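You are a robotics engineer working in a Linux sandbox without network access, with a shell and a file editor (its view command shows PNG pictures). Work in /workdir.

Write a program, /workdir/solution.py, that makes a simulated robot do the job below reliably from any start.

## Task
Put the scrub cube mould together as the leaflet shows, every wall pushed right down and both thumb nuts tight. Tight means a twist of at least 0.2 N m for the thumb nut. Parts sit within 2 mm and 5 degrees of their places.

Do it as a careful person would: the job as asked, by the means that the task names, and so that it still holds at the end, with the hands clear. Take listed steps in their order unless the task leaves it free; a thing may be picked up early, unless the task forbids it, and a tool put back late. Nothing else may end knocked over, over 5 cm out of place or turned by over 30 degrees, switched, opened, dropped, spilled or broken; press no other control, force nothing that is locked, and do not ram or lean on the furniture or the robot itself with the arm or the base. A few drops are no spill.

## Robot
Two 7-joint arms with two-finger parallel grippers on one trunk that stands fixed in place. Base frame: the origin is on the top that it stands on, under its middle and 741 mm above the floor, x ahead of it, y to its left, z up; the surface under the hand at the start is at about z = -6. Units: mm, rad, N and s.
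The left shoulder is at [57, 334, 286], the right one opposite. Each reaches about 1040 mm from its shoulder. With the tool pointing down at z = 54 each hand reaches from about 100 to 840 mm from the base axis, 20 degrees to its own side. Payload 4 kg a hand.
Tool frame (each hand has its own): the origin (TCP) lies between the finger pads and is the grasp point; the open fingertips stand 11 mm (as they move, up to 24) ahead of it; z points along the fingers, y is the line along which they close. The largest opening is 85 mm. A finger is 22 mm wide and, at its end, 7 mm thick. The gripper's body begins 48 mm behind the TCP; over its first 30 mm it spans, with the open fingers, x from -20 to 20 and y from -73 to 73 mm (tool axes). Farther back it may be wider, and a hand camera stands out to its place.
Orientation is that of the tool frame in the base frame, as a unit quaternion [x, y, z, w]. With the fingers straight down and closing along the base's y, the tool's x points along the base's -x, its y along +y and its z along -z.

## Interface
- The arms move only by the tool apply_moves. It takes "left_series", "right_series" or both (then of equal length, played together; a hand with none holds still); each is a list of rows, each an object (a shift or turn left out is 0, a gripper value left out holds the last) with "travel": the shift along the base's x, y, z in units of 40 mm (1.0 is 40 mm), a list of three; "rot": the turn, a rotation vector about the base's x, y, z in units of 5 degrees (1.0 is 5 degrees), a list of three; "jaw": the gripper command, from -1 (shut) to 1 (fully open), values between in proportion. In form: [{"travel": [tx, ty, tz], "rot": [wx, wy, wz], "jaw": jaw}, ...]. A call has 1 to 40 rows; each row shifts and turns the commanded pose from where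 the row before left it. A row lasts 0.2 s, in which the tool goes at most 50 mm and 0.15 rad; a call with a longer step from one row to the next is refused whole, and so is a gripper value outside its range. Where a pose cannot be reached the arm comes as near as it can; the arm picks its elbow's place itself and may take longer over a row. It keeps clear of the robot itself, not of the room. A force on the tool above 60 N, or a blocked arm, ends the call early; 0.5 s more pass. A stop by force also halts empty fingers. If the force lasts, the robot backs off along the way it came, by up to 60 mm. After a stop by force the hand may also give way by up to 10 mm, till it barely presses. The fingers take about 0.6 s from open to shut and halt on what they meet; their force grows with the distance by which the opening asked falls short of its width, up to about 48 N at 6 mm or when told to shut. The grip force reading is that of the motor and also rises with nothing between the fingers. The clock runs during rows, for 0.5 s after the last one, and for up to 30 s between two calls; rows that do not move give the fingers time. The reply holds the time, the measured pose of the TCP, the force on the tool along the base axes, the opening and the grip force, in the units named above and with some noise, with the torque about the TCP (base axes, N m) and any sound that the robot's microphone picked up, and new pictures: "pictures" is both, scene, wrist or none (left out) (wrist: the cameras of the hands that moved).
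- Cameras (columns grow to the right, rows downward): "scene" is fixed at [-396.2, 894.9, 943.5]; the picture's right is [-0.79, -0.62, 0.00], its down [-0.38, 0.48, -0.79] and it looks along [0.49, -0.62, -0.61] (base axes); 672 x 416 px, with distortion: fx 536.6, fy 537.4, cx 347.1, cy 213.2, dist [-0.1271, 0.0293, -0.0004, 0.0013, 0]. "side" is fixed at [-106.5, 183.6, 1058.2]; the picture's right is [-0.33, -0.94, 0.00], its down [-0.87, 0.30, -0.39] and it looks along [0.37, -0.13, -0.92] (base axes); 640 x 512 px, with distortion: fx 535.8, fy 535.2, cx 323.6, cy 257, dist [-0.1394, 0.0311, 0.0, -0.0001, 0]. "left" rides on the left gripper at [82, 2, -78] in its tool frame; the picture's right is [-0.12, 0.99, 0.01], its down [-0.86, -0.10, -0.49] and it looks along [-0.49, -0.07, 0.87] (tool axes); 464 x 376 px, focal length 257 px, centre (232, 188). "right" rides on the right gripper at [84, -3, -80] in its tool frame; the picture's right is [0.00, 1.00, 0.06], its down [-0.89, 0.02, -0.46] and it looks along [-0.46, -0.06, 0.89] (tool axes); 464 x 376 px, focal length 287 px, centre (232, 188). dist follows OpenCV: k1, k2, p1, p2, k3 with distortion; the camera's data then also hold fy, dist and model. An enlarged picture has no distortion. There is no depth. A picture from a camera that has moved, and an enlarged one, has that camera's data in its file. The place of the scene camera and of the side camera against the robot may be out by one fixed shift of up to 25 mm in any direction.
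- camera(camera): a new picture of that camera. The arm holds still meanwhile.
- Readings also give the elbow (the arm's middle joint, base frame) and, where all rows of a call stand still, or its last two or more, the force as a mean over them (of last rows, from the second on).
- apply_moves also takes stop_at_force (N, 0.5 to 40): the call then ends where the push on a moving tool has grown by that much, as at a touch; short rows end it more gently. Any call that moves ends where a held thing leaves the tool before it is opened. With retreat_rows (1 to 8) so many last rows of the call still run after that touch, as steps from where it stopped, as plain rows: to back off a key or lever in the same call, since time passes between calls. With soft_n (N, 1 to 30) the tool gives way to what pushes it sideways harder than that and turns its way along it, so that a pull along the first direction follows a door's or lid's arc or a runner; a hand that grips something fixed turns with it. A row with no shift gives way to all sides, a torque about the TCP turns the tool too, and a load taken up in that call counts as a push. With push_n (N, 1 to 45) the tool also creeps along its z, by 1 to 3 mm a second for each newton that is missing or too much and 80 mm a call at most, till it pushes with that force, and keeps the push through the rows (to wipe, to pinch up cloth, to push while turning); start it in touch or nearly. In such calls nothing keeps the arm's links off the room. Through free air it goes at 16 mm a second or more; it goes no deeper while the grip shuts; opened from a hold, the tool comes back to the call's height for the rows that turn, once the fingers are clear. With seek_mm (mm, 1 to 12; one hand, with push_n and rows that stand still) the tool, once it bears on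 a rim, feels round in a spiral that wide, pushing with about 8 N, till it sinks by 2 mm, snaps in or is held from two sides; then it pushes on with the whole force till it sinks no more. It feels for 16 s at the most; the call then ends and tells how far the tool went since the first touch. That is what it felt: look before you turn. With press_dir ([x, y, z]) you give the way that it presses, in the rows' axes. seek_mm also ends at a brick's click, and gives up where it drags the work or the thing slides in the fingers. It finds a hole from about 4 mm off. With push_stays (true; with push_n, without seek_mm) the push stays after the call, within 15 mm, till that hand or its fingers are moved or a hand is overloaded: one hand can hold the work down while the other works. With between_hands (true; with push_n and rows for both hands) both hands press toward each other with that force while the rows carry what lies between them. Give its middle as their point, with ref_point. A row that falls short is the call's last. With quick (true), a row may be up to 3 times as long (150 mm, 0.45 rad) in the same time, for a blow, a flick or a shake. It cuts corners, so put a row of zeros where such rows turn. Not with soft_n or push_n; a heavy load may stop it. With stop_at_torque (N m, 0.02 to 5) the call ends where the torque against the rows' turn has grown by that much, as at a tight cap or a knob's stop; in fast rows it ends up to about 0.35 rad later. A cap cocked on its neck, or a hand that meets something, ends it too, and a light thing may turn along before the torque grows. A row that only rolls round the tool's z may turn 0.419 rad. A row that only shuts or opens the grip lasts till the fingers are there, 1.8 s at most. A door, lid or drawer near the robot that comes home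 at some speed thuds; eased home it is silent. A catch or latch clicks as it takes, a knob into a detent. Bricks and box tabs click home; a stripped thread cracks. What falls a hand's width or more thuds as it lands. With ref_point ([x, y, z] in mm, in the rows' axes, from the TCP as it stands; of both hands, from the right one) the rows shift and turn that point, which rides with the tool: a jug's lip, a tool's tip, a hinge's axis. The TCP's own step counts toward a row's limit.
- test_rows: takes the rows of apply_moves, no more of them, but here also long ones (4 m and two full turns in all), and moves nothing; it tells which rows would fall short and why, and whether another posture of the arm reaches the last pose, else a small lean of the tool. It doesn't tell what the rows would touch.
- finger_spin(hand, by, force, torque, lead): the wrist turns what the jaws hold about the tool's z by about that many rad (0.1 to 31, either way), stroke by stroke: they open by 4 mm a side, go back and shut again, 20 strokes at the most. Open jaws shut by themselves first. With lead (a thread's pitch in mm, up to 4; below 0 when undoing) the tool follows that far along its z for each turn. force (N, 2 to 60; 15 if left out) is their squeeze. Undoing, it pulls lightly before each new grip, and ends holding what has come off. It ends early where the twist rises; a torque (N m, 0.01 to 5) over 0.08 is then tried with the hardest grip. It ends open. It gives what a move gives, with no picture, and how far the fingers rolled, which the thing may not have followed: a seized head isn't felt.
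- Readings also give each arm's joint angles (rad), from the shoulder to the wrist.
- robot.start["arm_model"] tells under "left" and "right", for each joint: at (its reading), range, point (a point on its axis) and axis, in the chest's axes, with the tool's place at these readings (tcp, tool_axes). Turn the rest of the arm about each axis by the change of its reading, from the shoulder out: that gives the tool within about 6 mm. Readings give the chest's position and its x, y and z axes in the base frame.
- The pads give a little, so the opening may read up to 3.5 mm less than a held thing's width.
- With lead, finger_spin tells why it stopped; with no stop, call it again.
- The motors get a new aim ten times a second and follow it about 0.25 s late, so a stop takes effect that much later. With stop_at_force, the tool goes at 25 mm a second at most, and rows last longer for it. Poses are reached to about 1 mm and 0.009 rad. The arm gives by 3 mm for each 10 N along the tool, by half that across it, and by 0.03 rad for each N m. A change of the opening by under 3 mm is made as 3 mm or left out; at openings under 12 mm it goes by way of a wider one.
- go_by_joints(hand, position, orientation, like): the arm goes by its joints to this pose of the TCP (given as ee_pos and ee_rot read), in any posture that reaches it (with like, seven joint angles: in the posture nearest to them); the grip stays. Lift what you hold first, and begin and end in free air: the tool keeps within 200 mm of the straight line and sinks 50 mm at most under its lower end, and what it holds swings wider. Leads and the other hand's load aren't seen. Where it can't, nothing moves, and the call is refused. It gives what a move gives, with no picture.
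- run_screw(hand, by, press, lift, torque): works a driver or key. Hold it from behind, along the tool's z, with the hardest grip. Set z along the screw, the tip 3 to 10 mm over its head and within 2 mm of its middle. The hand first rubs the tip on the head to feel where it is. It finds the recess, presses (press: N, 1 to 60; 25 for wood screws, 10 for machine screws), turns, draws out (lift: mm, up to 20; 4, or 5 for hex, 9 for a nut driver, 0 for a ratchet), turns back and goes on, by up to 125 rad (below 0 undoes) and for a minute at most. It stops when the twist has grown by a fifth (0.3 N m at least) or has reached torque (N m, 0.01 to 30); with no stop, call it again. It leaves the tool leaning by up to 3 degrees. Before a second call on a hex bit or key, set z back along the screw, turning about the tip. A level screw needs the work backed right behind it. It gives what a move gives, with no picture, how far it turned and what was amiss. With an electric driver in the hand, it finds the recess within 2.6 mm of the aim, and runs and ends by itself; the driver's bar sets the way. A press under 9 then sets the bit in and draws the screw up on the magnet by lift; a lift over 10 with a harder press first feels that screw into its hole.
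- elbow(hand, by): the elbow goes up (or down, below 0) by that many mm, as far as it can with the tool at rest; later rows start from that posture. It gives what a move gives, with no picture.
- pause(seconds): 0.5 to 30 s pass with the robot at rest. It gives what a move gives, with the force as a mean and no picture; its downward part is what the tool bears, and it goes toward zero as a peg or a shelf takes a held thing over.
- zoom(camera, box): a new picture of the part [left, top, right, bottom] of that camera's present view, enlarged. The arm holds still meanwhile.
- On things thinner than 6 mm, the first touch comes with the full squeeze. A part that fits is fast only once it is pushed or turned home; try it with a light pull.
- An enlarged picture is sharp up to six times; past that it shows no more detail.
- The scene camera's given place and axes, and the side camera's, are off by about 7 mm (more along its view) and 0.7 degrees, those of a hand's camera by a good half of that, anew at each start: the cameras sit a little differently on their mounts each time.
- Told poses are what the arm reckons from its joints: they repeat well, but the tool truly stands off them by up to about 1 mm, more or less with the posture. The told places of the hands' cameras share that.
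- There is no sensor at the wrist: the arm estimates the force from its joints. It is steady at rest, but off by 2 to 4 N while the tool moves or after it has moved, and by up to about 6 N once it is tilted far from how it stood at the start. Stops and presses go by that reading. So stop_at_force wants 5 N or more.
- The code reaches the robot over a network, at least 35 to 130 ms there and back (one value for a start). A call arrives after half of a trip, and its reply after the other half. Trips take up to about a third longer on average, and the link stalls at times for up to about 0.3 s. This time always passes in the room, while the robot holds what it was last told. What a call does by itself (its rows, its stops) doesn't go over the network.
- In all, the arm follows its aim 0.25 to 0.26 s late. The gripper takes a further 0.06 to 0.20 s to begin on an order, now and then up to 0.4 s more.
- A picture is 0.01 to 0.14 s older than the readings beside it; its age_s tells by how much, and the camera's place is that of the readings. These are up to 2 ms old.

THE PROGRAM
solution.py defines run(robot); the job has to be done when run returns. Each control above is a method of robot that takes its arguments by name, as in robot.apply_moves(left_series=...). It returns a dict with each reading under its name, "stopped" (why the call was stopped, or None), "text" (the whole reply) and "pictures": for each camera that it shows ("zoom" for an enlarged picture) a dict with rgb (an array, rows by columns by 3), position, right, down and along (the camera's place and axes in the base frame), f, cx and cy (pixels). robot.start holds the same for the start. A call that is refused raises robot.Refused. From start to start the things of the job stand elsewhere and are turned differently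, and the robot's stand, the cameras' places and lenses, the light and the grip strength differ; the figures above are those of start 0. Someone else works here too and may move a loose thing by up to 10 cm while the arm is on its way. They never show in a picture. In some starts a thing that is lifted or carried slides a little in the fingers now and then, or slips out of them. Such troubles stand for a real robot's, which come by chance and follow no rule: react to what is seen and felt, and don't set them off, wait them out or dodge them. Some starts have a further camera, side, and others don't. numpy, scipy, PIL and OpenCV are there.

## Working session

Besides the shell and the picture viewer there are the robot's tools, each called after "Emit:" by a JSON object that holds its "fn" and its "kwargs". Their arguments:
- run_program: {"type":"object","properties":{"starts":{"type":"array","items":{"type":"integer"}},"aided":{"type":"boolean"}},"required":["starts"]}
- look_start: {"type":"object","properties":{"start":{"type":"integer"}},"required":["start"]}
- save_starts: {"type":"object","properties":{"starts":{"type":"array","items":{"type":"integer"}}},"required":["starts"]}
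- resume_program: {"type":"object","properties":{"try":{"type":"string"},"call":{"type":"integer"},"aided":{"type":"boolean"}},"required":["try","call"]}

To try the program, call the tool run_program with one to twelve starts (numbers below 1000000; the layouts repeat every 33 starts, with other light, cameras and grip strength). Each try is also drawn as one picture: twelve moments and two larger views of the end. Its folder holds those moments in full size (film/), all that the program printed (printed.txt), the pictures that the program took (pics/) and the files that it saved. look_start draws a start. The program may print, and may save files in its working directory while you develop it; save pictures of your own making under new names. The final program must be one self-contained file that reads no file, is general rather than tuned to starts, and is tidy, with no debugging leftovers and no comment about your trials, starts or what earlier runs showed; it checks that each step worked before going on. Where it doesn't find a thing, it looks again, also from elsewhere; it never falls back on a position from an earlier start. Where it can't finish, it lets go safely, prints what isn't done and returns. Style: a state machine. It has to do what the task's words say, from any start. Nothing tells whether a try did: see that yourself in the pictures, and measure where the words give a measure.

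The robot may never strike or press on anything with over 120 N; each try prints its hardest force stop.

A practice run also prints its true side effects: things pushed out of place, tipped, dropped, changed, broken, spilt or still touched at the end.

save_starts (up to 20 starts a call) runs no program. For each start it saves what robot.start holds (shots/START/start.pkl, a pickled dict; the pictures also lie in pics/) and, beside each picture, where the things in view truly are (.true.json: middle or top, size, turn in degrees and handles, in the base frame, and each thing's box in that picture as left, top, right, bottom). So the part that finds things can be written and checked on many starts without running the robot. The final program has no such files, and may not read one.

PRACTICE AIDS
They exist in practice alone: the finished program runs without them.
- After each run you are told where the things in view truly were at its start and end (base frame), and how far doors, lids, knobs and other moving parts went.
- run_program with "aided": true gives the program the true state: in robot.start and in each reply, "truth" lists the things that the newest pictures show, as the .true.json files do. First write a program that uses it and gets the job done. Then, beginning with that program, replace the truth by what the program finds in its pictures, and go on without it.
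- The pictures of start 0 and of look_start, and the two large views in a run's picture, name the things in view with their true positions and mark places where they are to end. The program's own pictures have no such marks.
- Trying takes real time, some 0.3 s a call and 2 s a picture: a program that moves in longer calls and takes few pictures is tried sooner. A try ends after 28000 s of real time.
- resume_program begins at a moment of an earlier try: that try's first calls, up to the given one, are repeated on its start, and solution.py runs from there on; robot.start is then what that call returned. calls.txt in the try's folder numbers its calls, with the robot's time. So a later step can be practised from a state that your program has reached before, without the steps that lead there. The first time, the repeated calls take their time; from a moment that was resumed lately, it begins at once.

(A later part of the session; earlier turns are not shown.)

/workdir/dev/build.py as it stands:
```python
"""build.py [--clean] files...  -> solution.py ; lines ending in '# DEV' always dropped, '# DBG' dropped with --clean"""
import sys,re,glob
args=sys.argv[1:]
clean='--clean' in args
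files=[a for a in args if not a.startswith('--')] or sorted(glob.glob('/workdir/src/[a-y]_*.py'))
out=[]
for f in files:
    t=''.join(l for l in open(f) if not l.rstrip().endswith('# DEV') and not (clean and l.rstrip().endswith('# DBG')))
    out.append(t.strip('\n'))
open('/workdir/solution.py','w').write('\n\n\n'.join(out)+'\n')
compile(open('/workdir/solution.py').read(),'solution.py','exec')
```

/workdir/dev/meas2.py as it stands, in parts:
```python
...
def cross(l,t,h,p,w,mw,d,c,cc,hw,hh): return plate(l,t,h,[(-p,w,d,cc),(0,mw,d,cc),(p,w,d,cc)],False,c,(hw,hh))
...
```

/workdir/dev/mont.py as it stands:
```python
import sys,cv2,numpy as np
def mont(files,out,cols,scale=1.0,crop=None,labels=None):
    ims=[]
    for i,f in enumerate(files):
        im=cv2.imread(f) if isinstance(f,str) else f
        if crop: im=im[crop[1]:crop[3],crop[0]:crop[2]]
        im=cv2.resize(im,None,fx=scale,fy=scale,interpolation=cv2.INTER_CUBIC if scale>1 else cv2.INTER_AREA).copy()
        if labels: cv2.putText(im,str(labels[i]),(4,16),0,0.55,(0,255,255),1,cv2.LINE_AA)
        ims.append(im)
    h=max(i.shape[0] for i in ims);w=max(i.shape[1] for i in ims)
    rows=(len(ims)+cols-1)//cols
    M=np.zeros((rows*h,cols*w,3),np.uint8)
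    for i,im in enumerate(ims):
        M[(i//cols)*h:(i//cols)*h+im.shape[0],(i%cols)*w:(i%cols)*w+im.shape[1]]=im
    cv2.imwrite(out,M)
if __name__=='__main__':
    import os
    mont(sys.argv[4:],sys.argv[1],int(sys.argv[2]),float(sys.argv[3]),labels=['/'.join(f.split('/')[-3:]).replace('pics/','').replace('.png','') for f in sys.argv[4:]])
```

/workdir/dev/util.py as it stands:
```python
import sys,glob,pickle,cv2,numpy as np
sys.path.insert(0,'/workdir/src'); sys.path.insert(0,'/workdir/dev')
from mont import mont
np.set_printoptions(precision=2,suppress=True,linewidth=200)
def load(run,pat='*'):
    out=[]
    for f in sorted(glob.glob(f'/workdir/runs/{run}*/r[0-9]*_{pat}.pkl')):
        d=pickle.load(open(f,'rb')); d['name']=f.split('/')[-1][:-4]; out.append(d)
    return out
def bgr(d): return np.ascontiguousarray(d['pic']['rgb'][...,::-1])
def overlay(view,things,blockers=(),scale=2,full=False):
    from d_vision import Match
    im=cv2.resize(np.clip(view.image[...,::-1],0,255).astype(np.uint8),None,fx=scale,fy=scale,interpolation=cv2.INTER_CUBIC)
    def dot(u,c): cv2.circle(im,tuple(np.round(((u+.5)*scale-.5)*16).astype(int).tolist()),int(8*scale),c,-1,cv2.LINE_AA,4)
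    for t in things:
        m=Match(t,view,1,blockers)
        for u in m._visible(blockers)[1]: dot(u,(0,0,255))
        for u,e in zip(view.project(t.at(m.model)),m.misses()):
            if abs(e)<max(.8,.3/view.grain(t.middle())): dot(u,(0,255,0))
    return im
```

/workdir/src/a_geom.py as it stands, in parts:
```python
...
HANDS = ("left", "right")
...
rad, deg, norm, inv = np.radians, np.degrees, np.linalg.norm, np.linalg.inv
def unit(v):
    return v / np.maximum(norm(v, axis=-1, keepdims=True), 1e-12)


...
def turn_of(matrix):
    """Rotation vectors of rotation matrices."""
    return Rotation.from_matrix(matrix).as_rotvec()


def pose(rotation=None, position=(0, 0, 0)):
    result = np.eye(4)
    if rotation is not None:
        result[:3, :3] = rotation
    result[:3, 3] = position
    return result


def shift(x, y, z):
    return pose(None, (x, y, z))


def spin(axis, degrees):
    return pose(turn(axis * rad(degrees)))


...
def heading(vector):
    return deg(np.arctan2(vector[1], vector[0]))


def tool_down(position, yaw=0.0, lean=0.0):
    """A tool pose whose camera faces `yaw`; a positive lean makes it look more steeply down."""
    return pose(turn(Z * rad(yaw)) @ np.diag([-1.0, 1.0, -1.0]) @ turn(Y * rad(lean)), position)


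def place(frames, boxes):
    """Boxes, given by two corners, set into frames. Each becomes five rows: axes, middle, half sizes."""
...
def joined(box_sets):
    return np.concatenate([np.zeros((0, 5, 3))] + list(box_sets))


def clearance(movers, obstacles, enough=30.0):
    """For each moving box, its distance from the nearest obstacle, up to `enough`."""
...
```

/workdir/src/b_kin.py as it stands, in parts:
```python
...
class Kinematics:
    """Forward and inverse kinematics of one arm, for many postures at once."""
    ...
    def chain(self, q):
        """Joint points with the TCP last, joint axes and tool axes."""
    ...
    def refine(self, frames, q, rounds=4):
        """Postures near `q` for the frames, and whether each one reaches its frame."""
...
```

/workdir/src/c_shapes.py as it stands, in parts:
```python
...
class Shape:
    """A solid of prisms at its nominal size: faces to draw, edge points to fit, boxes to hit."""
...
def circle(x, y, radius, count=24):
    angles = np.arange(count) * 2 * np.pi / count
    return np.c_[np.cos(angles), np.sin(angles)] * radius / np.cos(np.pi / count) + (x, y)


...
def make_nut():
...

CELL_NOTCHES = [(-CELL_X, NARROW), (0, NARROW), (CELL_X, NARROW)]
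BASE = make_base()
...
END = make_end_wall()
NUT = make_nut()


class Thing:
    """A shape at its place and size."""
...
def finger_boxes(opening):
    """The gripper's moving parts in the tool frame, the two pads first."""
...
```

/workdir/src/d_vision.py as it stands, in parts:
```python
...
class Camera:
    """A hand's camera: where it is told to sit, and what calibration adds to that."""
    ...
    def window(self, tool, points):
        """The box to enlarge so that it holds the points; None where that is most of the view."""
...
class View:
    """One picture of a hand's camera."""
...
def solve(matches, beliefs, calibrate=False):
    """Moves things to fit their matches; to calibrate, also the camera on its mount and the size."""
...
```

```bash
cd /workdir
python - <<'E'
import sys; sys.path.insert(0,'dev')
from util import *
ims=[]
for s in (2,27):
    D=load(f'007_start{s}/../007_start{s}/.'[:-2]) if 0 else [pickle.load(open(f,'rb')) for f in sorted(glob.glob(f'runs/007_start{s}/r*.pkl'))]
    ims+=[bgr(D[i]) for i in (0,2,4,1,3,5)]
mont(ims,'/tmp/m.png',3,1)
d=pickle.load(open('shots/0/start.pkl','rb')); print(d['arm_model']['left']['range'])
E
```

```text
[[-3.05433, 3.05433], [-2.19911, 2.19911], [-3.05433, 3.05433], [0.03491, 2.53073], [-3.05433, 3.05433], [-2.04204, 2.04204], [-3.05433, 3.05433]]
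```

View /tmp/m.png

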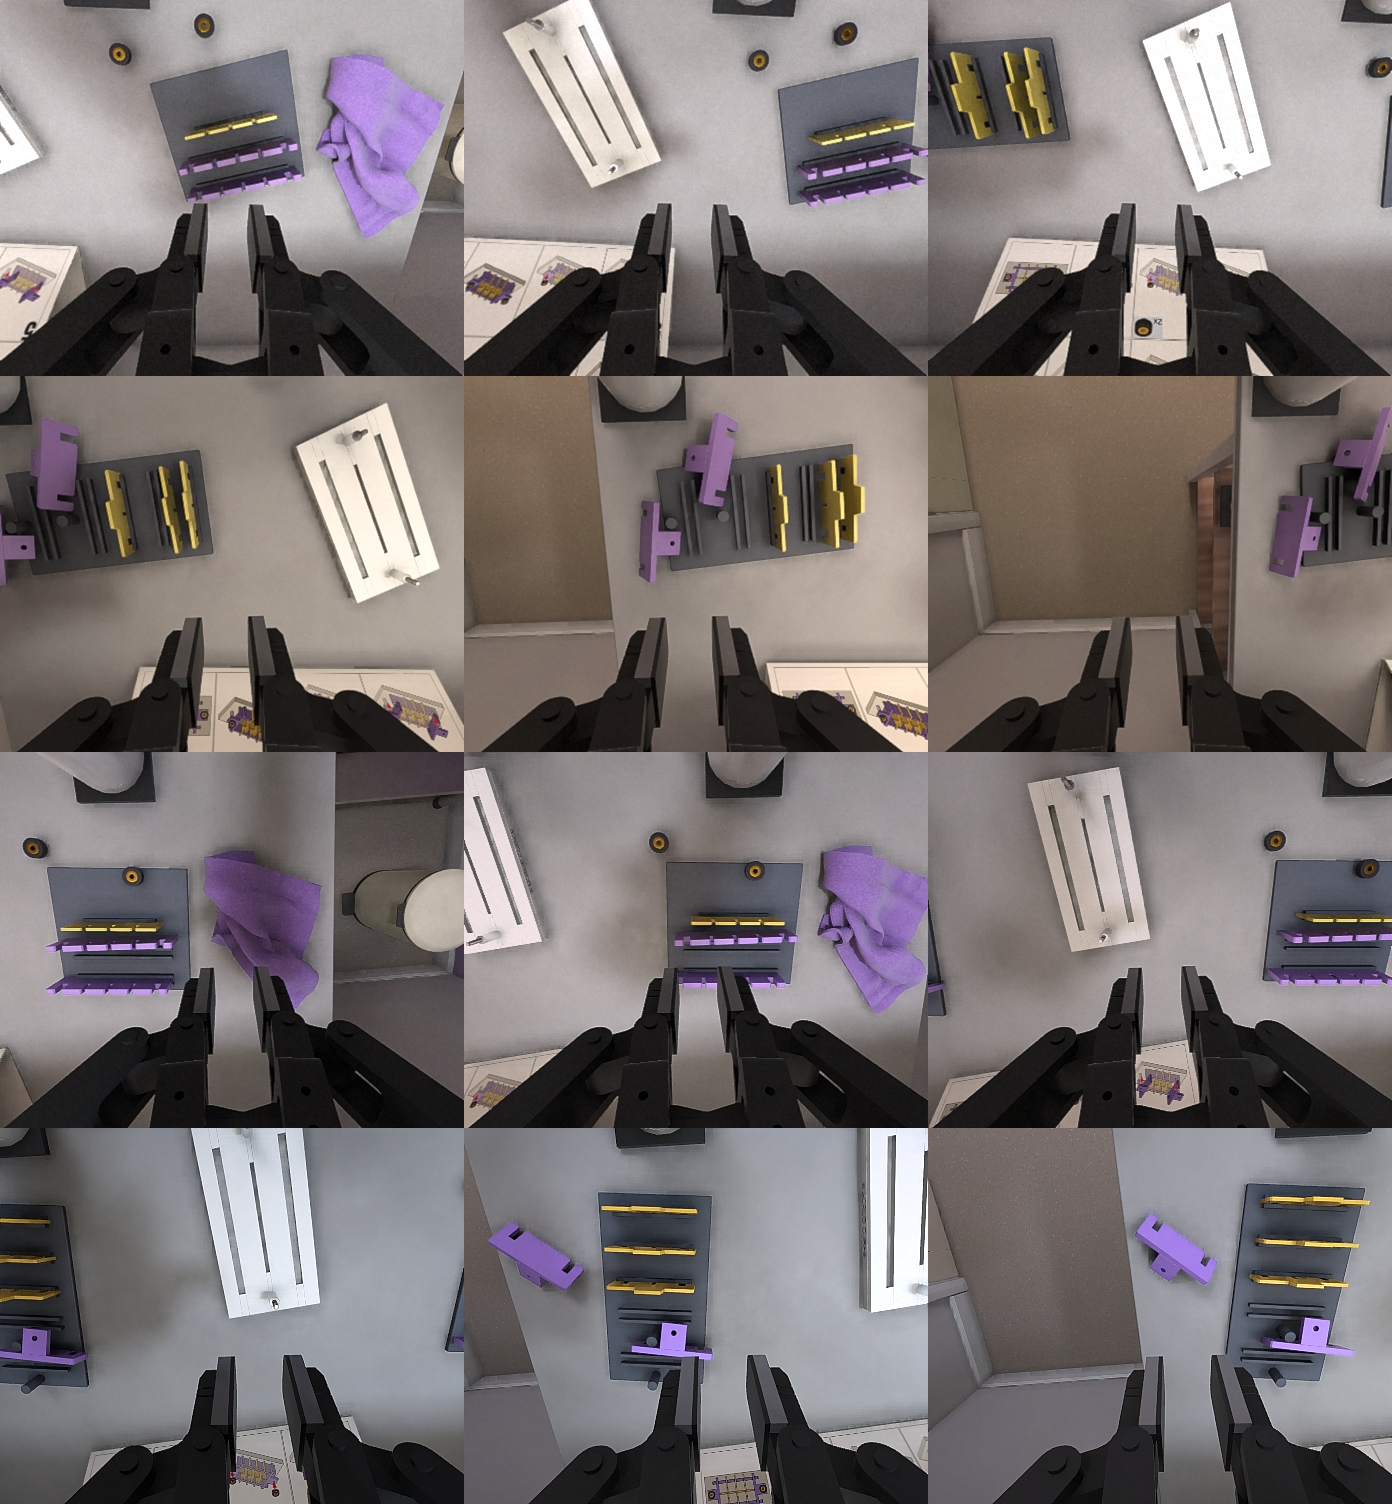

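```bash
cd /workdir && cat dev/leaf.py && python - <<'E'
import re
p='src/c_shapes.py'; t=open(p).read()
t=t.replace('''CELL_NOTCHES =''','''def make_leaflet():
    """The leaflet's face from the middle of its foot, known by the purple drawings on it."""
    shape = Shape("leaflet", "purple")
    shape.box((-210, 0, -100), (210, 297, 0))
    return shape


CELL_NOTCHES =''',1).replace("NUT = make_nut()\n","NUT = make_nut()\nLEAFLET = make_leaflet()\n")
open(p,'w').write(t)
E
cat > src/f_arms.py <<'E'
from d_vision import *  # DEV


# -------------------------------------------------------------------- arms

HAND_BOXES = [[(-38, -45, -150), (38, 45, -76)], [(20, -26, -120), (112, 26, -62)],
              [(-42, -45, -210), (75, 45, -140)], [(-42, -42, -350), (42, 42, -140)]]
WIDE_OPEN = 85.0


class Trouble(Exception):
    """A step has not worked."""


class Link:
    """The robot's controls and its newest readings."""

    def __init__(self, robot):
        self.robot, self.readings = robot, dict(robot.start)

    def call(self, control, **arguments):
        try:
            reply = getattr(self.robot, control)(**arguments)
        except self.robot.Refused as refusal:
            raise Trouble(f"{control} was refused: {refusal}") from None
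        self.readings.update(reply)
        record(self, control, arguments, reply)  # DBG
        return reply


class Arm:
    """One arm with its gripper and camera."""

    def __init__(self, link, name):
        self.link, self.name, self.side = link, name, 1 if name == "left" else -1
        self.kinematics = Kinematics(link.readings["arm_model"][name], np.array(link.readings["chest position"]))
        self.camera = Camera(link.readings["pictures"][name], self.tool)
        self.load, self.hold = None, None   # the thing in the fingers, and its frame in the tool's

    def reading(self, name):
        return np.array(self.link.readings[f"{self.name}_{name}"], float)

    @property
    def tool(self):
        return pose(Rotation.from_quat(self.reading("ee_rot")).as_matrix(), self.reading("ee_pos"))

    @property
    def joints(self):
        return self.reading("joint angles")

    @property
    def opening(self):
        return float(self.reading("gripper_width"))

    def links(self, q):
        """Boxes round the upper arm and the forearm."""
        points, axes, _ = self.kinematics.chain(q)
        starts, ends = points[:, [1, 3]], points[:, [3, 5]]
        along, hinge = axes[:, [2, 4]], axes[:, [3, 3]]
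        halves = norm(ends - starts, axis=2, keepdims=True) * Z / 2 + (46, 60, 46)
        return np.stack([np.cross(hinge, along), hinge, along, (starts + ends) / 2, halves], 2)

    def body(self, q):
        """Boxes round the arm, the hand and its load."""
        frames = self.kinematics.frames(q)
        boxes = [self.links(q), place(frames, HAND_BOXES), place(frames, finger_boxes(self.opening))]
        if self.load:
            boxes.append(place(frames @ self.hold, self.load.shape.boxes * self.load.size))
        return np.concatenate(boxes, 1)

    def postures(self, frames):
        """A posture for each frame, and whether it keeps away from the joints' limits and a straight elbow."""
        frames = np.reshape(frames, (-1, 4, 4))
        q, good = np.zeros((len(frames), 7)), np.zeros(len(frames), bool)
        low = self.kinematics.low + (0.1, 0.1, 0.1, 0.5, 0.1, 0.1, 0.2)
        high = self.kinematics.high - (0.1, 0.1, 0.1, 0.08, 0.1, 0.1, 0.2)
        for swivel in (0.0, -0.4 * self.side, 0.4 * self.side):
            rest = np.nonzero(~good)[0]
            if len(rest):
                q[rest], reached = self.kinematics.solve(frames[rest], swivel)
                good[rest] = reached & ((q[rest] > low) & (q[rest] < high)).all(1)
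        return q, good

    def effort(self, q):
        """How far the joints have to go to the postures (rad)."""
        return np.abs(q - self.joints).max(-1)

    def passable(self, start, end, obstacles):
        """Whether the joints can go straight from one posture to the other."""
        path = np.linspace(start, end, int(np.abs(end - start).max() / 0.05) + 2)
        room = clearance(self.body(path), obstacles, 20).min(1)
        places = self.kinematics.frames(path)[:, :3, 3]
        stray = norm(places[:, None] - np.linspace(places[0], places[-1], 30), axis=2).min(1).max()
        sink = min(places[0, 2], places[-1, 2]) - places[:, 2].min()
        return room.min() > min(room[0], room[-1]) - 4 and stray < 185 and sink < 40

    def travel(self, goal, obstacles):
        """Goes to a posture, over the top where the direct way is not free."""
        shares = np.linspace(0, 1, 5)
        ends = self.kinematics.frames([self.joints, goal])[:, :3, 3]
        tops = np.clip(ends[0] + shares[:, None] * (ends[1] - ends[0]), (230, -700, 260), (300, 700, 260))
        stops = self.kinematics.solve([tool_down(top) for top in tops])[0]
        stops[:, 6] = self.joints[6] + shares * (goal[6] - self.joints[6])
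        trouble = Trouble(f"the {self.name} arm finds no free way")
        for chosen in ([], [2], [1], [3], [0], [4], [1, 3], [0, 2], [2, 4], [0, 4], [0, 2, 4], [0, 1, 2, 3, 4]):
            path = [self.joints, *stops[chosen], goal]
            if all(self.passable(a, b, obstacles) for a, b in zip(path, path[1:])):
                try:
                    for q in path[1:]:
                        self._go_by_joints(q)
                    return
                except Trouble as setback:
                    trouble = setback
                    if self.link.readings["stopped"]:
                        break
        raise trouble

    def _go_by_joints(self, q):
        frame = self.kinematics.frames(q)[0]
        reply = self.link.call("go_by_joints", hand=self.name, position=frame[:3, 3].tolist(), like=q.tolist(),
                               orientation=Rotation.from_matrix(frame[:3, :3]).as_quat().tolist())
        if reply["stopped"]:
            raise Trouble(f"the {self.name} arm was stopped: {reply['stopped']}")

    def play(self, rows, **options):
        """Runs rows and returns why they were stopped, if they were."""
        for first in range(0, len(rows), 40):
            reply = self.link.call("apply_moves", **{self.name + "_series": rows[first:first + 40]}, **options)
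            if reply["stopped"]:
                return reply["stopped"]
        return None

    def glide(self, *goals, step=25.0, **options):
        """Moves in straight lines through the goals. Returns why it was stopped, if it was."""
        rows = []
        for start, goal in zip((self.tool,) + goals, goals):
            way, twist = goal[:3, 3] - start[:3, 3], deg(turn_of(goal[:3, :3] @ start[:3, :3].T))
            count = int(max(norm(way) / step, norm(twist) / 5)) + 1
            rows += [{"travel": (way / count / 40).tolist(), "rot": (twist / count / 5).tolist()}] * count
        return self.play(rows, **options)

    def set_jaws(self, opening):
        self.play([{"jaw": float(np.clip(2 * opening / WIDE_OPEN - 1, -1, 1))}])

    def look(self, points=None):
        """A picture with the arm at rest, enlarged round the points if there are any."""
        self.link.call("pause", seconds=0.6)
        box = None if points is None else self.camera.window(self.tool, points)
        if box is None:
            return View(self.link.call("camera", camera=self.name)["pictures"][self.name], self.camera, self.opening)
        return View(self.link.call("zoom", camera=self.name, box=box)["pictures"]["zoom"], self.camera, self.opening)

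    def vantages(self, target, distance, obstacles):
        """Free postures whose camera has the target in view: joints, (yaw, lean, aside), and line of sight."""
        angles = np.array([(yaw, lean, aside) for yaw in range(0, 360, 15)
                           for lean in (-20, -5, 10, 25) for aside in (-20, 0, 20)])
        frames = np.array([tool_down(target, yaw, lean) for yaw, lean, _ in angles])
        cameras = frames @ self.camera.mount
        aims = unit(np.tan(rad(angles[:, 2:])) * X + (0, -0.22, 1))
        sights = np.einsum("nij,nj->ni", cameras[:, :3, :3], aims)
        frames[:, :3, 3] += target - distance * sights - cameras[:, :3, 3]
        q, good = self.postures(frames)
        good[good] = clearance(self.body(q[good]), obstacles, 25).min(1) >= 25 if good.any() else []
        return q[good], angles[good], sights[good]
E
cat > dev/dbg.py <<'E'
import pickle, time
np.set_printoptions(precision=2, suppress=True, linewidth=200)
DEBUG = dict(n=0, tag='')
def record(link, control, arguments, reply):
    if control in ('camera', 'zoom'):
        p = list(reply['pictures'].values())[0]
        last = {k: v for k, v in link.readings.items() if k not in ('pictures', 'truth', 'arm_model', 'text')}
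        if DEBUG['n'] == 0:
            pickle.dump(link.robot.start, open('start.pkl', 'wb'))
        pickle.dump(dict(pic=p, hand=arguments['camera'], last=last, truth=reply.get('truth')), open(f"r{DEBUG['n']:03d}_{DEBUG['tag']}.pkl", 'wb'))
        DEBUG['n'] += 1
    elif control != 'pause':
        h = arguments.get('hand') or ('left' if 'left_series' in arguments else 'right')
        o = {k: v for k, v in arguments.items() if k not in ('hand', 'left_series', 'right_series', 'like', 'orientation', 'position')}
        extra = [l[:300] for l in reply.get('text', '').split('\n') if l and not l.startswith(('left', 'right', 'chest', 'clock'))]
        dq = np.abs(np.array(reply[h + '_joint angles']) - arguments['like']).max().round(2) if 'like' in arguments else ''
        note('   .', control[:5], h[0], reply.get('clock'), o, reply.get(h + '_ee_pos'), 'F', reply.get(h + '_force'), 'Tz', reply.get(h + '_wrist_torque', [0] * 3)[2], 'w', reply.get(h + '_gripper_width'), dq, *extra)
    DEBUG['calls'] = DEBUG.get('calls', 0) + 1
def note(*a):
    with open('log.txt', 'a') as f:
        print(f"[{DEBUG.get('calls', 0)}|{DEBUG['n']}]", *[round(float(v), 2) if isinstance(v, (float, np.floating)) else v for v in a], file=f)
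E
cat > dev/x4.py <<'E'
def run(robot):
    link=Link(robot); arms=[Arm(link,h) for h in HANDS]; L,R=arms
    truth={}
    def learn(r):
        for t in r.get('truth') or []:
            if 'size' in t and 'centre' in t: truth[(t['name'],tuple(np.round(np.array(t['centre'])/8)))]=t
    learn(robot.start)
    def get(n): return [t for k,t in truth.items() if k[0]==n]
    fixed=place(pose(),[[(390,-2000,610),(900,2000,700)],[(-500,-2000,-100),(900,2000,0)],[(-100,-55,0),(75,55,150)],[(-300,-35,0),(45,35,900)],[(8,278,0),(112,382,335)],[(8,-382,0),(112,-278,335)]])
    def obst(arm):
        o=R if arm is L else L
        bs=[fixed,o.body(o.joints)[0]]
        for t in truth.values():
            F=shift(*t['centre'])@spin(Z,t['yaw']); h=np.array(t['size'])/2
            if t['name']=='mould leaflet': bs.append(Thing(LEAFLET,F@shift(0,-96,-132)@spin(X,62),1).boxes())
            elif t['centre'][2]<100: bs.append(place(F,[[-h,h]]))
        return joined(bs)
    def go(arm,T):
        q,ok=arm.postures(T); assert ok[0]; arm.travel(q[0],obst(arm))
    def park(arm): go(arm,tool_down((230,640*arm.side,290),170*arm.side))
    def look(arm,pts,tag):
        DEBUG['tag']=tag; arm.look(pts); learn(link.readings)
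    for a in arms: a.glide(tool_down((min(a.tool[0,3],300),a.tool[1,3],280)),step=45)
    park(R)
    for a,st in ((L,((250,-70),(320,130),(250,330))),(R,((250,-380),(320,-180),(250,20)))):
        for x,y in st:
            go(a,tool_down((x,y,290),100*a.side,10)@shift(-60,0,0)); look(a,None,'sv')
        if a is L: park(L)
    t=get('mould base')[0]; s=t['size'][0]/230
    base=Thing(BASE,shift(*t['centre'][:2],t['foot_top_z'][0]+20*s)@spin(Z,t['yaw']),s)
    def inspect(a,c,dist,r,tag,n=3):
        seen=[]; c=np.array(c,float)
        for k in range(n):
            q,ang,sg=a.vantages(c,dist,obst(a))
            if not len(q): print('no vantage',tag); return
            cost=a.effort(q)+sum(4*np.maximum(0,.65-norm(sg-o,axis=1)) for o in seen)+6*np.maximum(0,sg[:,2]+.8)
            i=cost.argmin(); seen.append(sg[i]); a.travel(q[i],obst(a)); note(tag,ang[i],sg[i])
            look(a,c+np.c_[circle(0,0,r,8),np.zeros(8)],tag)
    for a in (R,L):
        c=base.frame[:3,3]; nat=heading(a.kinematics.shoulder-c)
        for dy,lean,dist in ((70,-5,200),(35,-20,230),(0,25,210),(-35,10,330),(-70,-5,200)):
            q,ang,sg=a.vantages(c,dist,obst(a))
            i=(np.abs((ang[:,0]-nat+dy*a.side+180)%360-180)+3*np.abs(ang[:,1]-lean)+2*np.abs(ang[:,2])).argmin()
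            note('cal',nat,ang[i]); a.travel(q[i],obst(a)); look(a,base.points(),'cal')
        if a is R:
            inspect(a,get('divider board')[0]['centre'],260,150,'db')
            for k,t in enumerate(get('end wall')):
                if t['tilt'] or k==1: inspect(a,t['centre'],210,90,f'e{k}')
            park(a)
        else:
            inspect(a,get('wall board')[0]['centre'],260,140,'wb')
            for k,t in enumerate(get('thumb nut')): inspect(a,t['centre'],190,40,f'n{k}',2)
E
python dev/build.py src/[a-d]_*.py dev/dbg.py src/f_arms.py dev/x4.py
```

```text
from meas import *
import json
def truth(s):
    th={}
    for f in glob.glob(f'/workdir/shots/{s}/pics/*.true.json'):
        for t in json.load(open(f))['things']:
            if 'size' in t: th[(t['name'],tuple(t['centre']))]=t
    return list(th.values())
def projd(p,P):
    v=apply(inv(cam(p)),P); x=v[:,:2]/v[:,2:]; r=(x*x).sum(1,keepdims=True); k=p.get('dist',[0,0])
    return x*(1+k[0]*r+k[1]*r*r)*p['f']+[p['cx'],p['cy']]
if __name__=='__main__':
  ims=[];S=list(range(35))+[66]
  for s in S:
    p=pickle.load(open(f'../shots/{s}/start.pkl','rb'))['pictures']['side']
    t=[t for t in truth(s) if t['name']=='mould leaflet'][0]
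    T=shift(*t['centre'][:2],t['foot_top_z'][0])@spin(Z,t['yaw'])@shift(0,-96,0)@spin(X,62)
    u,v=np.meshgrid(np.arange(-230,230,1.5),np.arange(320,-20,-1.5))
    g=projd(p,apply(T,np.c_[u.ravel(),v.ravel(),0*u.ravel()])).reshape(*u.shape,2).astype(np.float32)
    ims.append(cv2.remap(p['rgb'][...,::-1].copy(),g[...,0],g[...,1],cv2.INTER_CUBIC))
  mont(ims,'/tmp/m.png',6,1,labels=S)
```

Emit:
{"fn": "run_program", "kwargs": {"starts": [2,5,9,11], "aided": true}}

```text
start 2: the program crashed; ended at 5 s after 3 calls; force stops 0; side effects: none; picture: runs/008_start2/film.png
truly, at the start (base frame, mm): mould base middle [225.0, 126.0, 30.0], turned 24.0 degrees; side wall middle [289.0, 495.0, 25.0], turned 104.0 degrees; long divider middle [248.0, 485.0, 25.0], turned 104.0 degrees; side wall middle [329.0, 505.0, 25.0], turned 104.0 degrees; cross divider middle [214.0, -94.0, 29.0], turned -174.0 degrees; cross divider middle [220.0, -116.0, 29.0], turned -173.0 degrees; cross divider middle [222.0, -177.0, 29.0], turned -174.0 degrees; end wall middle [165.0, -258.0, 8.0], turned 168.0 degrees; end wall middle [259.0, -322.0, 4.0], turned -6.0 degrees; thumb nut middle [132.0, 450.0, 3.0], turned -8.0 degrees; thumb nut middle [167.0, 344.0, 3.0], turned 43.0 degrees; mould leaflet middle [542.0, 26.0, 128.0], turned -92.0 degrees; washcloth middle [262.0, 678.0, 14.0], its own corners [[160.0, 683.0, -2.0], [252.0, 621.0, -2.0], [426.0, 716.0, -2.0], [214.0, 777.0, 1.0]], 38% lying open; wall board middle [262.0, 488.0, 4.0], turned -76.0 degrees; divider board middle [224.0, -196.0, 14.0], turned -84.0 degrees
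truly, at the end (base frame, mm): mould base middle [225.0, 126.0, 30.0], turned 24.0 degrees; side wall middle [289.0, 495.0, 25.0], turned 104.0 degrees; long divider middle [248.0, 485.0, 25.0], turned 104.0 degrees; side wall middle [329.0, 505.0, 25.0], turned 104.0 degrees; cross divider middle [214.0, -94.0, 29.0], turned -174.0 degrees; cross divider middle [220.0, -116.0, 29.0], turned -173.0 degrees; cross divider middle [222.0, -177.0, 29.0], turned -174.0 degrees; end wall middle [165.0, -258.0, 8.0], turned 168.0 degrees; end wall middle [259.0, -322.0, 4.0], turned -6.0 degrees; thumb nut middle [132.0, 450.0, 3.0], turned -8.0 degrees; thumb nut middle [167.0, 344.0, 3.0], turned 43.0 degrees; washcloth middle [262.0, 678.0, 14.0], its own corners [[160.0, 683.0, -2.0], [252.0, 621.0, -2.0], [426.0, 716.0, -2.0], [214.0, 777.0, 1.0]], 38% lying open; divider board middle [224.0, -196.0, 14.0], turned -84.0 degrees; mould leaflet middle [542.0, 26.0, 128.0], turned -92.0 degrees; wall board middle [262.0, 488.0, 4.0], turned -76.0 degrees
Traceback (most recent call last):
  File "solution.py", line 800, in run
    park(R)
    ~~~~^^^
  File "solution.py", line 796, in park
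    def park(arm): go(arm,tool_down((230,640*arm.side,290),170*arm.side))
                   ~~^^^^^^^^^^^^^^^^^^^^^^^^^^^^^^^^^^^^^^^^^^^^^^^^^^^^
  File "solution.py", line 795, in go
    q,ok=arm.postures(T); assert ok[0]; arm.travel(q[0],obst(arm))
                                        ~~~~~~~~~~^^^^^^^^^^^^^^^^
  File "solution.py", line 726, in travel
    raise trouble
  File "solution.py", line 720, in travel
    self._go_by_joints(q)
    ~~~~~~~~~~~~~~~~~~^^^
  File "solution.py", line 733, in _go_by_joints
    raise Trouble(f"the {self.name} arm was stopped: {reply['stopped']}")
<run_path>.Trouble: the right arm was stopped: stopped (right hand): the arm was blocked; the commanded pose is now the measured one

start 5: the program crashed; ended at 47 s after 22 calls; force stops 0; side effects: none; picture: runs/008_start5/film.png
truly, at the start (base frame, mm): mould base middle [221.0, -121.0, 33.0], turned -74.0 degrees; side wall middle [276.0, 244.0, 29.0], turned 102.0 degrees; long divider middle [207.0, 231.0, 29.0], turned 100.0 degrees; side wall middle [318.0, 253.0, 29.0], turned 102.0 degrees; cross divider middle [211.0, -297.0, 33.0], turned -168.0 degrees; cross divider middle [220.0, -340.0, 33.0], turned -168.0 degrees; cross divider middle [229.0, -383.0, 33.0], turned -168.0 degrees; end wall middle [242.0, -441.0, 25.0], turned -168.0 degrees; end wall middle [308.0, -545.0, 6.0], turned 131.0 degrees; thumb nut middle [136.0, 214.0, 10.0], turned -80.0 degrees; thumb nut middle [240.0, 149.0, 13.0], turned -41.0 degrees; mould leaflet middle [508.0, -230.0, 130.0], turned -74.0 degrees; divider board middle [233.0, -402.0, 17.0], turned -78.0 degrees; wall board middle [247.0, 238.0, 6.0], turned -78.0 degrees; lilac sampler box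 left side middle [462.0, -12.0, 664.0], turned to 0.0 degrees (shut 90.0, open 0.0)
truly, at the end (base frame, mm): mould base middle [221.0, -121.0, 33.0], turned -74.0 degrees; side wall middle [276.0, 244.0, 29.0], turned 102.0 degrees; long divider middle [207.0, 231.0, 29.0], turned 100.0 degrees; side wall middle [318.0, 253.0, 29.0], turned 102.0 degrees; cross divider middle [211.0, -297.0, 33.0], turned -168.0 degrees; cross divider middle [220.0, -340.0, 33.0], turned -168.0 degrees; cross divider middle [229.0, -383.0, 33.0], turned -168.0 degrees; end wall middle [242.0, -441.0, 25.0], turned -168.0 degrees; end wall middle [308.0, -545.0, 6.0], turned 131.0 degrees; thumb nut middle [136.0, 214.0, 10.0], turned -80.0 degrees; thumb nut middle [240.0, 149.0, 13.0], turned -41.0 degrees; washcloth middle [278.0, 471.0, 16.0], its own corners [[176.0, 475.0, 1.0], [268.0, 415.0, 1.0], [441.0, 512.0, 1.0], [228.0, 570.0, 3.0]], 38% lying open; jar lid middle [-20.0, 854.0, 217.0], turned -1.0 degrees; scrub jar middle [-20.0, 854.0, 192.0], turned -1.0 degrees; mould leaflet middle [508.0, -230.0, 130.0], turned -74.0 degrees; wall board middle [247.0, 238.0, 6.0], turned -78.0 degrees
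truly, parts that move: lilac sampler box left side turns from 90 (shut) to 0 (open) degrees: 0 at the start, 0 to 0 on the way, 0 at the end; lilac sampler box left front ear turns from 90 (shut) to 0 (open) degrees: -0 at the start, -0 to -0 on the way, -0 at the end
Traceback (most recent call last):
  File "solution.py", line 819, in run
    i=(np.abs((ang[:,0]-nat+dy*a.side+180)%360-180)+3*np.abs(ang[:,1]-lean)+2*np.abs(ang[:,2])).argmin()
ValueError: attempt to get argmin of an empty sequence

start 9: the program crashed; ended at 43 s after 22 calls; force stops 0; side effects: none; picture: runs/008_start9/film.png
truly, at the start (base frame, mm): mould base middle [218.0, -14.0, 28.0], turned -80.0 degrees; side wall middle [299.0, 327.0, 23.0], turned 94.0 degrees; long divider middle [240.0, 344.0, 23.0], turned 95.0 degrees; side wall middle [343.0, 331.0, 23.0], turned 94.0 degrees; cross divider middle [284.0, -198.0, 27.0], turned -176.0 degrees; cross divider middle [283.0, -273.0, 27.0], turned -175.0 degrees; cross divider middle [286.0, -304.0, 27.0], turned -174.0 degrees; end wall middle [293.0, -365.0, 19.0], turned -174.0 degrees; end wall middle [373.0, -444.0, 1.0], turned -155.0 degrees; thumb nut middle [163.0, 350.0, 2.0], turned -99.0 degrees; thumb nut middle [185.0, 205.0, -1.0], turned -144.0 degrees; mould leaflet middle [611.0, -57.0, 124.0], turned -93.0 degrees; divider board middle [288.0, -323.0, 11.0], turned -84.0 degrees; wall board middle [269.0, 325.0, 0.0], turned -86.0 degrees
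truly, at the end (base frame, mm): mould base middle [218.0, -14.0, 28.0], turned -80.0 degrees; side wall middle [299.0, 327.0, 23.0], turned 94.0 degrees; long divider middle [240.0, 344.0, 23.0], turned 95.0 degrees; side wall middle [343.0, 331.0, 23.0], turned 94.0 degrees; cross divider middle [284.0, -198.0, 27.0], turned -176.0 degrees; cross divider middle [283.0, -273.0, 27.0], turned -175.0 degrees; cross divider middle [286.0, -304.0, 27.0], turned -174.0 degrees; end wall middle [293.0, -365.0, 19.0], turned -174.0 degrees; end wall middle [373.0, -444.0, 1.0], turned -155.0 degrees; thumb nut middle [163.0, 350.0, 2.0], turned -99.0 degrees; thumb nut middle [185.0, 205.0, -1.0], turned -144.0 degrees; washcloth middle [282.0, 558.0, 10.0], its own corners [[179.0, 556.0, -6.0], [276.0, 501.0, -6.0], [442.0, 609.0, -6.0], [226.0, 653.0, -3.0]], 38% lying open; divider board middle [288.0, -323.0, 11.0], turned -84.0 degrees; mould leaflet middle [611.0, -57.0, 124.0], turned -93.0 degrees; wall board middle [269.0, 325.0, 0.0], turned -86.0 degrees
Traceback (most recent call last):
  File "solution.py", line 819, in run
    i=(np.abs((ang[:,0]-nat+dy*a.side+180)%360-180)+3*np.abs(ang[:,1]-lean)+2*np.abs(ang[:,2])).argmin()
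ValueError: attempt to get argmin of an empty sequence

start 11: the program crashed; ended at 5 s after 3 calls; force stops 0; side effects: none; picture: runs/008_start11/film.png
truly, at the start (base frame, mm): mould base middle [174.0, 34.0, 29.0], turned 59.0 degrees; side wall middle [328.0, 367.0, 24.0], turned 77.0 degrees; long divider middle [300.0, 362.0, 24.0], turned 81.0 degrees; side wall middle [372.0, 357.0, 24.0], turned 77.0 degrees; cross divider middle [216.0, -140.0, 28.0], turned 174.0 degrees; cross divider middle [211.0, -185.0, 28.0], turned 174.0 degrees; cross divider middle [207.0, -230.0, 28.0], turned 174.0 degrees; end wall middle [201.0, -292.0, 20.0], turned 174.0 degrees; end wall middle [175.0, -368.0, 20.0], turned -55.0 degrees; thumb nut middle [220.0, 426.0, 8.0], turned 89.0 degrees; thumb nut middle [233.0, 325.0, 8.0], turned -53.0 degrees; mould leaflet middle [518.0, -88.0, 124.0], turned -79.0 degrees; divider board middle [205.0, -250.0, 12.0], turned -96.0 degrees; wall board middle [298.0, 374.0, 1.0], turned -103.0 degrees
truly, at the end (base frame, mm): mould base middle [174.0, 34.0, 29.0], turned 59.0 degrees; side wall middle [328.0, 367.0, 24.0], turned 77.0 degrees; long divider middle [300.0, 362.0, 24.0], turned 81.0 degrees; side wall middle [372.0, 357.0, 24.0], turned 77.0 degrees; cross divider middle [216.0, -140.0, 28.0], turned 174.0 degrees; cross divider middle [211.0, -185.0, 28.0], turned 174.0 degrees; cross divider middle [207.0, -230.0, 28.0], turned 174.0 degrees; end wall middle [201.0, -292.0, 20.0], turned 174.0 degrees; end wall middle [175.0, -368.0, 20.0], turned -55.0 degrees; thumb nut middle [220.0, 426.0, 8.0], turned 89.0 degrees; thumb nut middle [233.0, 325.0, 8.0], turned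 -53.0 degrees; wall board middle [298.0, 374.0, 1.0], turned -103.0 degrees; divider board middle [205.0, -250.0, 12.0], turned -96.0 degrees; mould leaflet middle [518.0, -88.0, 124.0], turned -79.0 degrees
Traceback (most recent call last):
  File "solution.py", line 800, in run
    park(R)
    ~~~~^^^
  File "solution.py", line 796, in park
    def park(arm): go(arm,tool_down((230,640*arm.side,290),170*arm.side))
                   ~~^^^^^^^^^^^^^^^^^^^^^^^^^^^^^^^^^^^^^^^^^^^^^^^^^^^^
  File "solution.py", line 795, in go
    q,ok=arm.postures(T); assert ok[0]; arm.travel(q[0],obst(arm))
                                        ~~~~~~~~~~^^^^^^^^^^^^^^^^
  File "solution.py", line 726, in travel
    raise trouble
  File "solution.py", line 720, in travel
    self._go_by_joints(q)
    ~~~~~~~~~~~~~~~~~~^^^
  File "solution.py", line 733, in _go_by_joints
    raise Trouble(f"the {self.name} arm was stopped: {reply['stopped']}")
<run_path>.Trouble: the right arm was stopped: stopped (right hand): the arm was blocked; the commanded pose is now the measured one
```

```bash
cd /workdir; cut -c1-150 runs/008_start5/log.txt | head -80
```

```text
[0|0]    . apply l 1.3 {} [299.6, -4.0, 280.7] F [-0.5, 1.2, -0.3] Tz -0.01 w 85.2 
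[1|0]    . apply r 2.1 {} [275.3, -369.5, 279.6] F [-1.3, -2.5, 1.2] Tz -0.03 w 85.2 
[2|0]    . go_by r 13.6 {} [230.1, -639.6, 289.8] F [-2.7, -1.3, 1.7] Tz -0.06 w 85.2 0.01
[3|0]    . go_by l 19.6 {} [239.8, -11.3, 279.4] F [0.4, 0.2, 1.2] Tz -0.01 w 85.2 0.02
[6|1]    . go_by l 23.8 {} [310.2, 188.2, 280.0] F [1.7, -0.6, 1.3] Tz 0.07 w 85.2 0.07
[9|2]    . go_by l 28.4 {} [239.2, 388.1, 279.6] F [0.2, -0.2, 0.5] Tz -0.05 w 85.2 0.05
[12|3]    . go_by l 32.7 {} [229.6, 640.4, 289.6] F [0.2, -2.3, 0.4] Tz 0.14 w 85.2 0.06
[13|3]    . go_by r 36.2 {} [239.6, -438.2, 279.6] F [-1.2, -3.2, 0.3] Tz -0.06 w 85.2 0.02
[16|4]    . go_by r 40.9 {} [309.7, -237.5, 279.5] F [-1.2, -4.9, 0.9] Tz -0.07 w 85.2 0.01
[19|5]    . go_by r 45.3 {} [239.7, -38.2, 279.2] F [-0.5, -2.6, 0.0] Tz -0.14 w 85.2 0.28
```

```bash
cd /workdir && cut -c1-250 runs/008_start2/log.txt runs/008_start11/log.txt; cut -c1-400 runs/008_start2/calls.txt; ls runs/008_start2/film; python dev/mont.py /tmp/m.png 2 1 $(ls runs/008_start2/film/* | tail -2) $(ls runs/008_start11/film/* | tail -2)
python - <<'E'
import pickle
for s in (2,11,5,9):
    d=pickle.load(open(f'/workdir/shots/{s}/start.pkl','rb')); print(d['right_joint angles'],d['left_joint angles'])
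d=pickle.load(open('/workdir/runs/008_start9/start.pkl','rb'))
print([(t['name'],t.get('centre'),t.get('size')) for t in d['truth'] if t.get('size') and max(t['size'])>250])
E
```

```text
[0|0]    . apply l 1.1 {} [297.6, 741.9, 280.2] F [-0.4, 0.0, -1.1] Tz -0.12 w 85.3 
[1|0]    . apply r 3.2 {} [300.8, -70.0, 279.7] F [-0.3, -0.1, 0.4] Tz 0.01 w 85.3 
[2|0]    . go_by r 5.3 {} [392.1, -213.0, 279.3] F [0.3, -1.1, -0.2] Tz 0.0 w 85.3 1.08 the right forearm leant on something, up to 58 N stops so far: 1 stopped (right hand): the arm was blocked; the commanded pose is now the measured one
[0|0]    . apply l 1.5 {} [299.7, 212.1, 279.1] F [-0.8, -0.5, 1.9] Tz 0.05 w 85.0 
[1|0]    . apply r 2.3 {} [299.9, -166.1, 279.9] F [0.0, -0.8, -0.5] Tz -0.02 w 85.0 
[2|0]    . go_by r 4.6 {} [366.8, -311.8, 282.5] F [0.3, -0.1, 0.4] Tz 0.06 w 85.0 0.89 the right forearm leant on something, up to 49 N stops so far: 1 stopped (right hand): the arm was blocked; the commanded pose is now the measured one
1 1.1 s apply_moves
2 3.2 s apply_moves
3 5.3 s go_by_joints
00_0s.png
01_0s.png
02_0s.png
03_5s.png
04_5s.png
05_5s.png
06_5s.png
07_5s.png
08_5s.png
09_5s.png
10_5s.png
11_5s.png
[0.302, 0.501, -0.428, 1.534, 0.218, 1.155, 2.368] [-0.749, 0.487, 0.463, 1.545, -0.23, 1.162, -1.885]
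[-0.012, 0.106, -0.595, 1.869, 0.065, 1.183, 2.538] [-0.243, 0.559, -0.787, 1.593, 0.421, 1.164, 2.505]
[-1.407, -0.351, -0.826, 2.014, -0.262, 1.377, -2.477] [0.864, 0.428, 0.079, 1.581, -0.037, 1.136, 2.365]
[1.953, -0.585, 1.408, 1.716, 0.576, 1.538, 2.545] [0.304, 0.476, -0.428, 1.489, 0.204, 1.22, 2.386]
[('mould leaflet', [611.0, -57.0, 124.0], [420.0, 193.0, 265.0]), ('divider board', [288.0, -323.0, 11.0], [258.0, 139.0, 40.0])]
```

View /tmp/m.png

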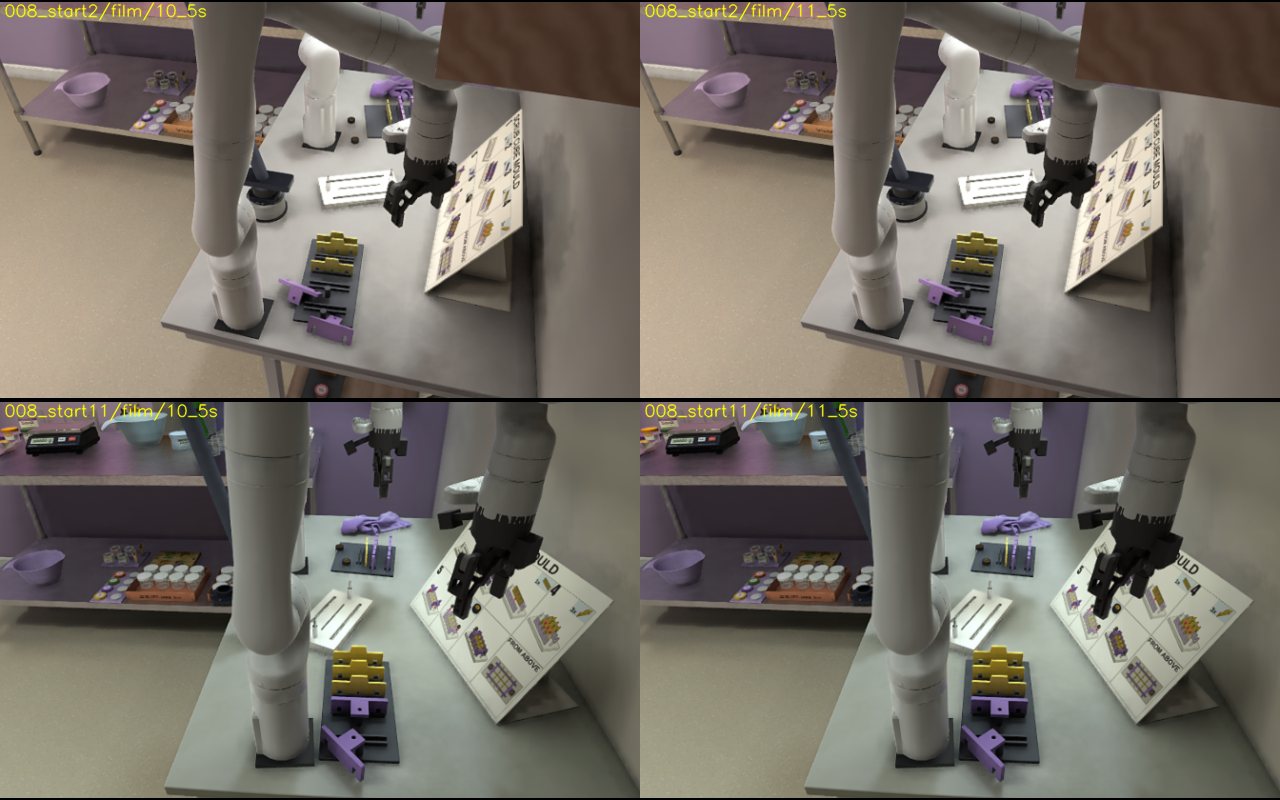

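```bash
cd /workdir && cat > dev/t2.py <<'E'
import sys; sys.path.insert(0,'dev')
from util import *
from f_arms import *
import json
class Rb: pass
for s,p,hit in ((2,(300,-70,280),(392.1,-213,279.3)),(11,(300,-166,280),(366.8,-311.8,282.5))):
    r=Rb(); r.start=pickle.load(open(f'shots/{s}/start.pkl','rb')); a=Arm(Link(r),'right'); k=a.kinematics
    q0=k.refine(tool_down(p),a.joints,10)[0][0]; goal=a.postures(tool_down((230,-640,290),-170))[0][0]
    print(q0,goal, clearance(a.body(q0),place(pose(),[[(8,-382,0),(112,-278,335)]]))[0,:3])
    mid=k.solve(tool_down((265,(p[1]-640)/2,260)))[0][0]; mid[6]=(q0[6]+goal[6])/2
    for g in (goal,mid):
        path=np.linspace(q0,g,100); P=k.chain(path)[0]; i=norm(P[:,7]-hit,axis=1).argmin(); print(i,P[i,7],'wrist',P[i,5],'elbow',P[i,3],np.abs(path[i]-g).max())
for s in range(33):
    th={}
    for f in glob.glob(f'shots/{s}/pics/*.true.json'):
        for t in json.load(open(f))['things']:
            c=t.get('centre',t.get('top'))
            if c: th[(t['name'],tuple(c))]=t
    g=lambda n:[k[1][:2] for k in th if k[0]==n]
    o=sorted([(k[1],k[0]) for k in th if k[1][1]>450 and 100<k[1][2]<500 and k[1][0]>-200],key=lambda v:v[0][1]-v[0][0])
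    if o: print(s,g('wall board'),g('mould leaflet'),o[:2])
E
python dev/t2.py
```

```text
[ 0.37  0.18 -0.53  1.78  0.1   1.21  2.21] [-1.07  0.14  0.    1.77 -0.    1.24  1.25] [-104.29   30.     30.  ]
25 [ 392.45 -210.16  280.91] wrist [ 393.78 -208.72  590.4 ] elbow [ 128.04 -335.24  700.95] 1.0801367863226696
41 [ 326.1  -209.03  274.42] wrist [ 323.51 -194.96  583.59] elbow [  69.71 -334.06  706.4 ] 0.31157215592196014
[-0.01  0.02 -0.61  1.94  0.01  1.19  2.54] [-1.07  0.14  0.    1.77 -0.    1.24  1.25] [-95.99  30.    30.  ]
32 [ 370.45 -311.94  284.87] wrist [ 369.97 -316.92  594.33] elbow [  77.26 -342.77  706.21] 0.874640425211523
50 [ 311.72 -299.81  269.94] wrist [ 312.25 -291.53  579.33] elbow [  26.77 -329.74  705.44] 0.319831200263915
```

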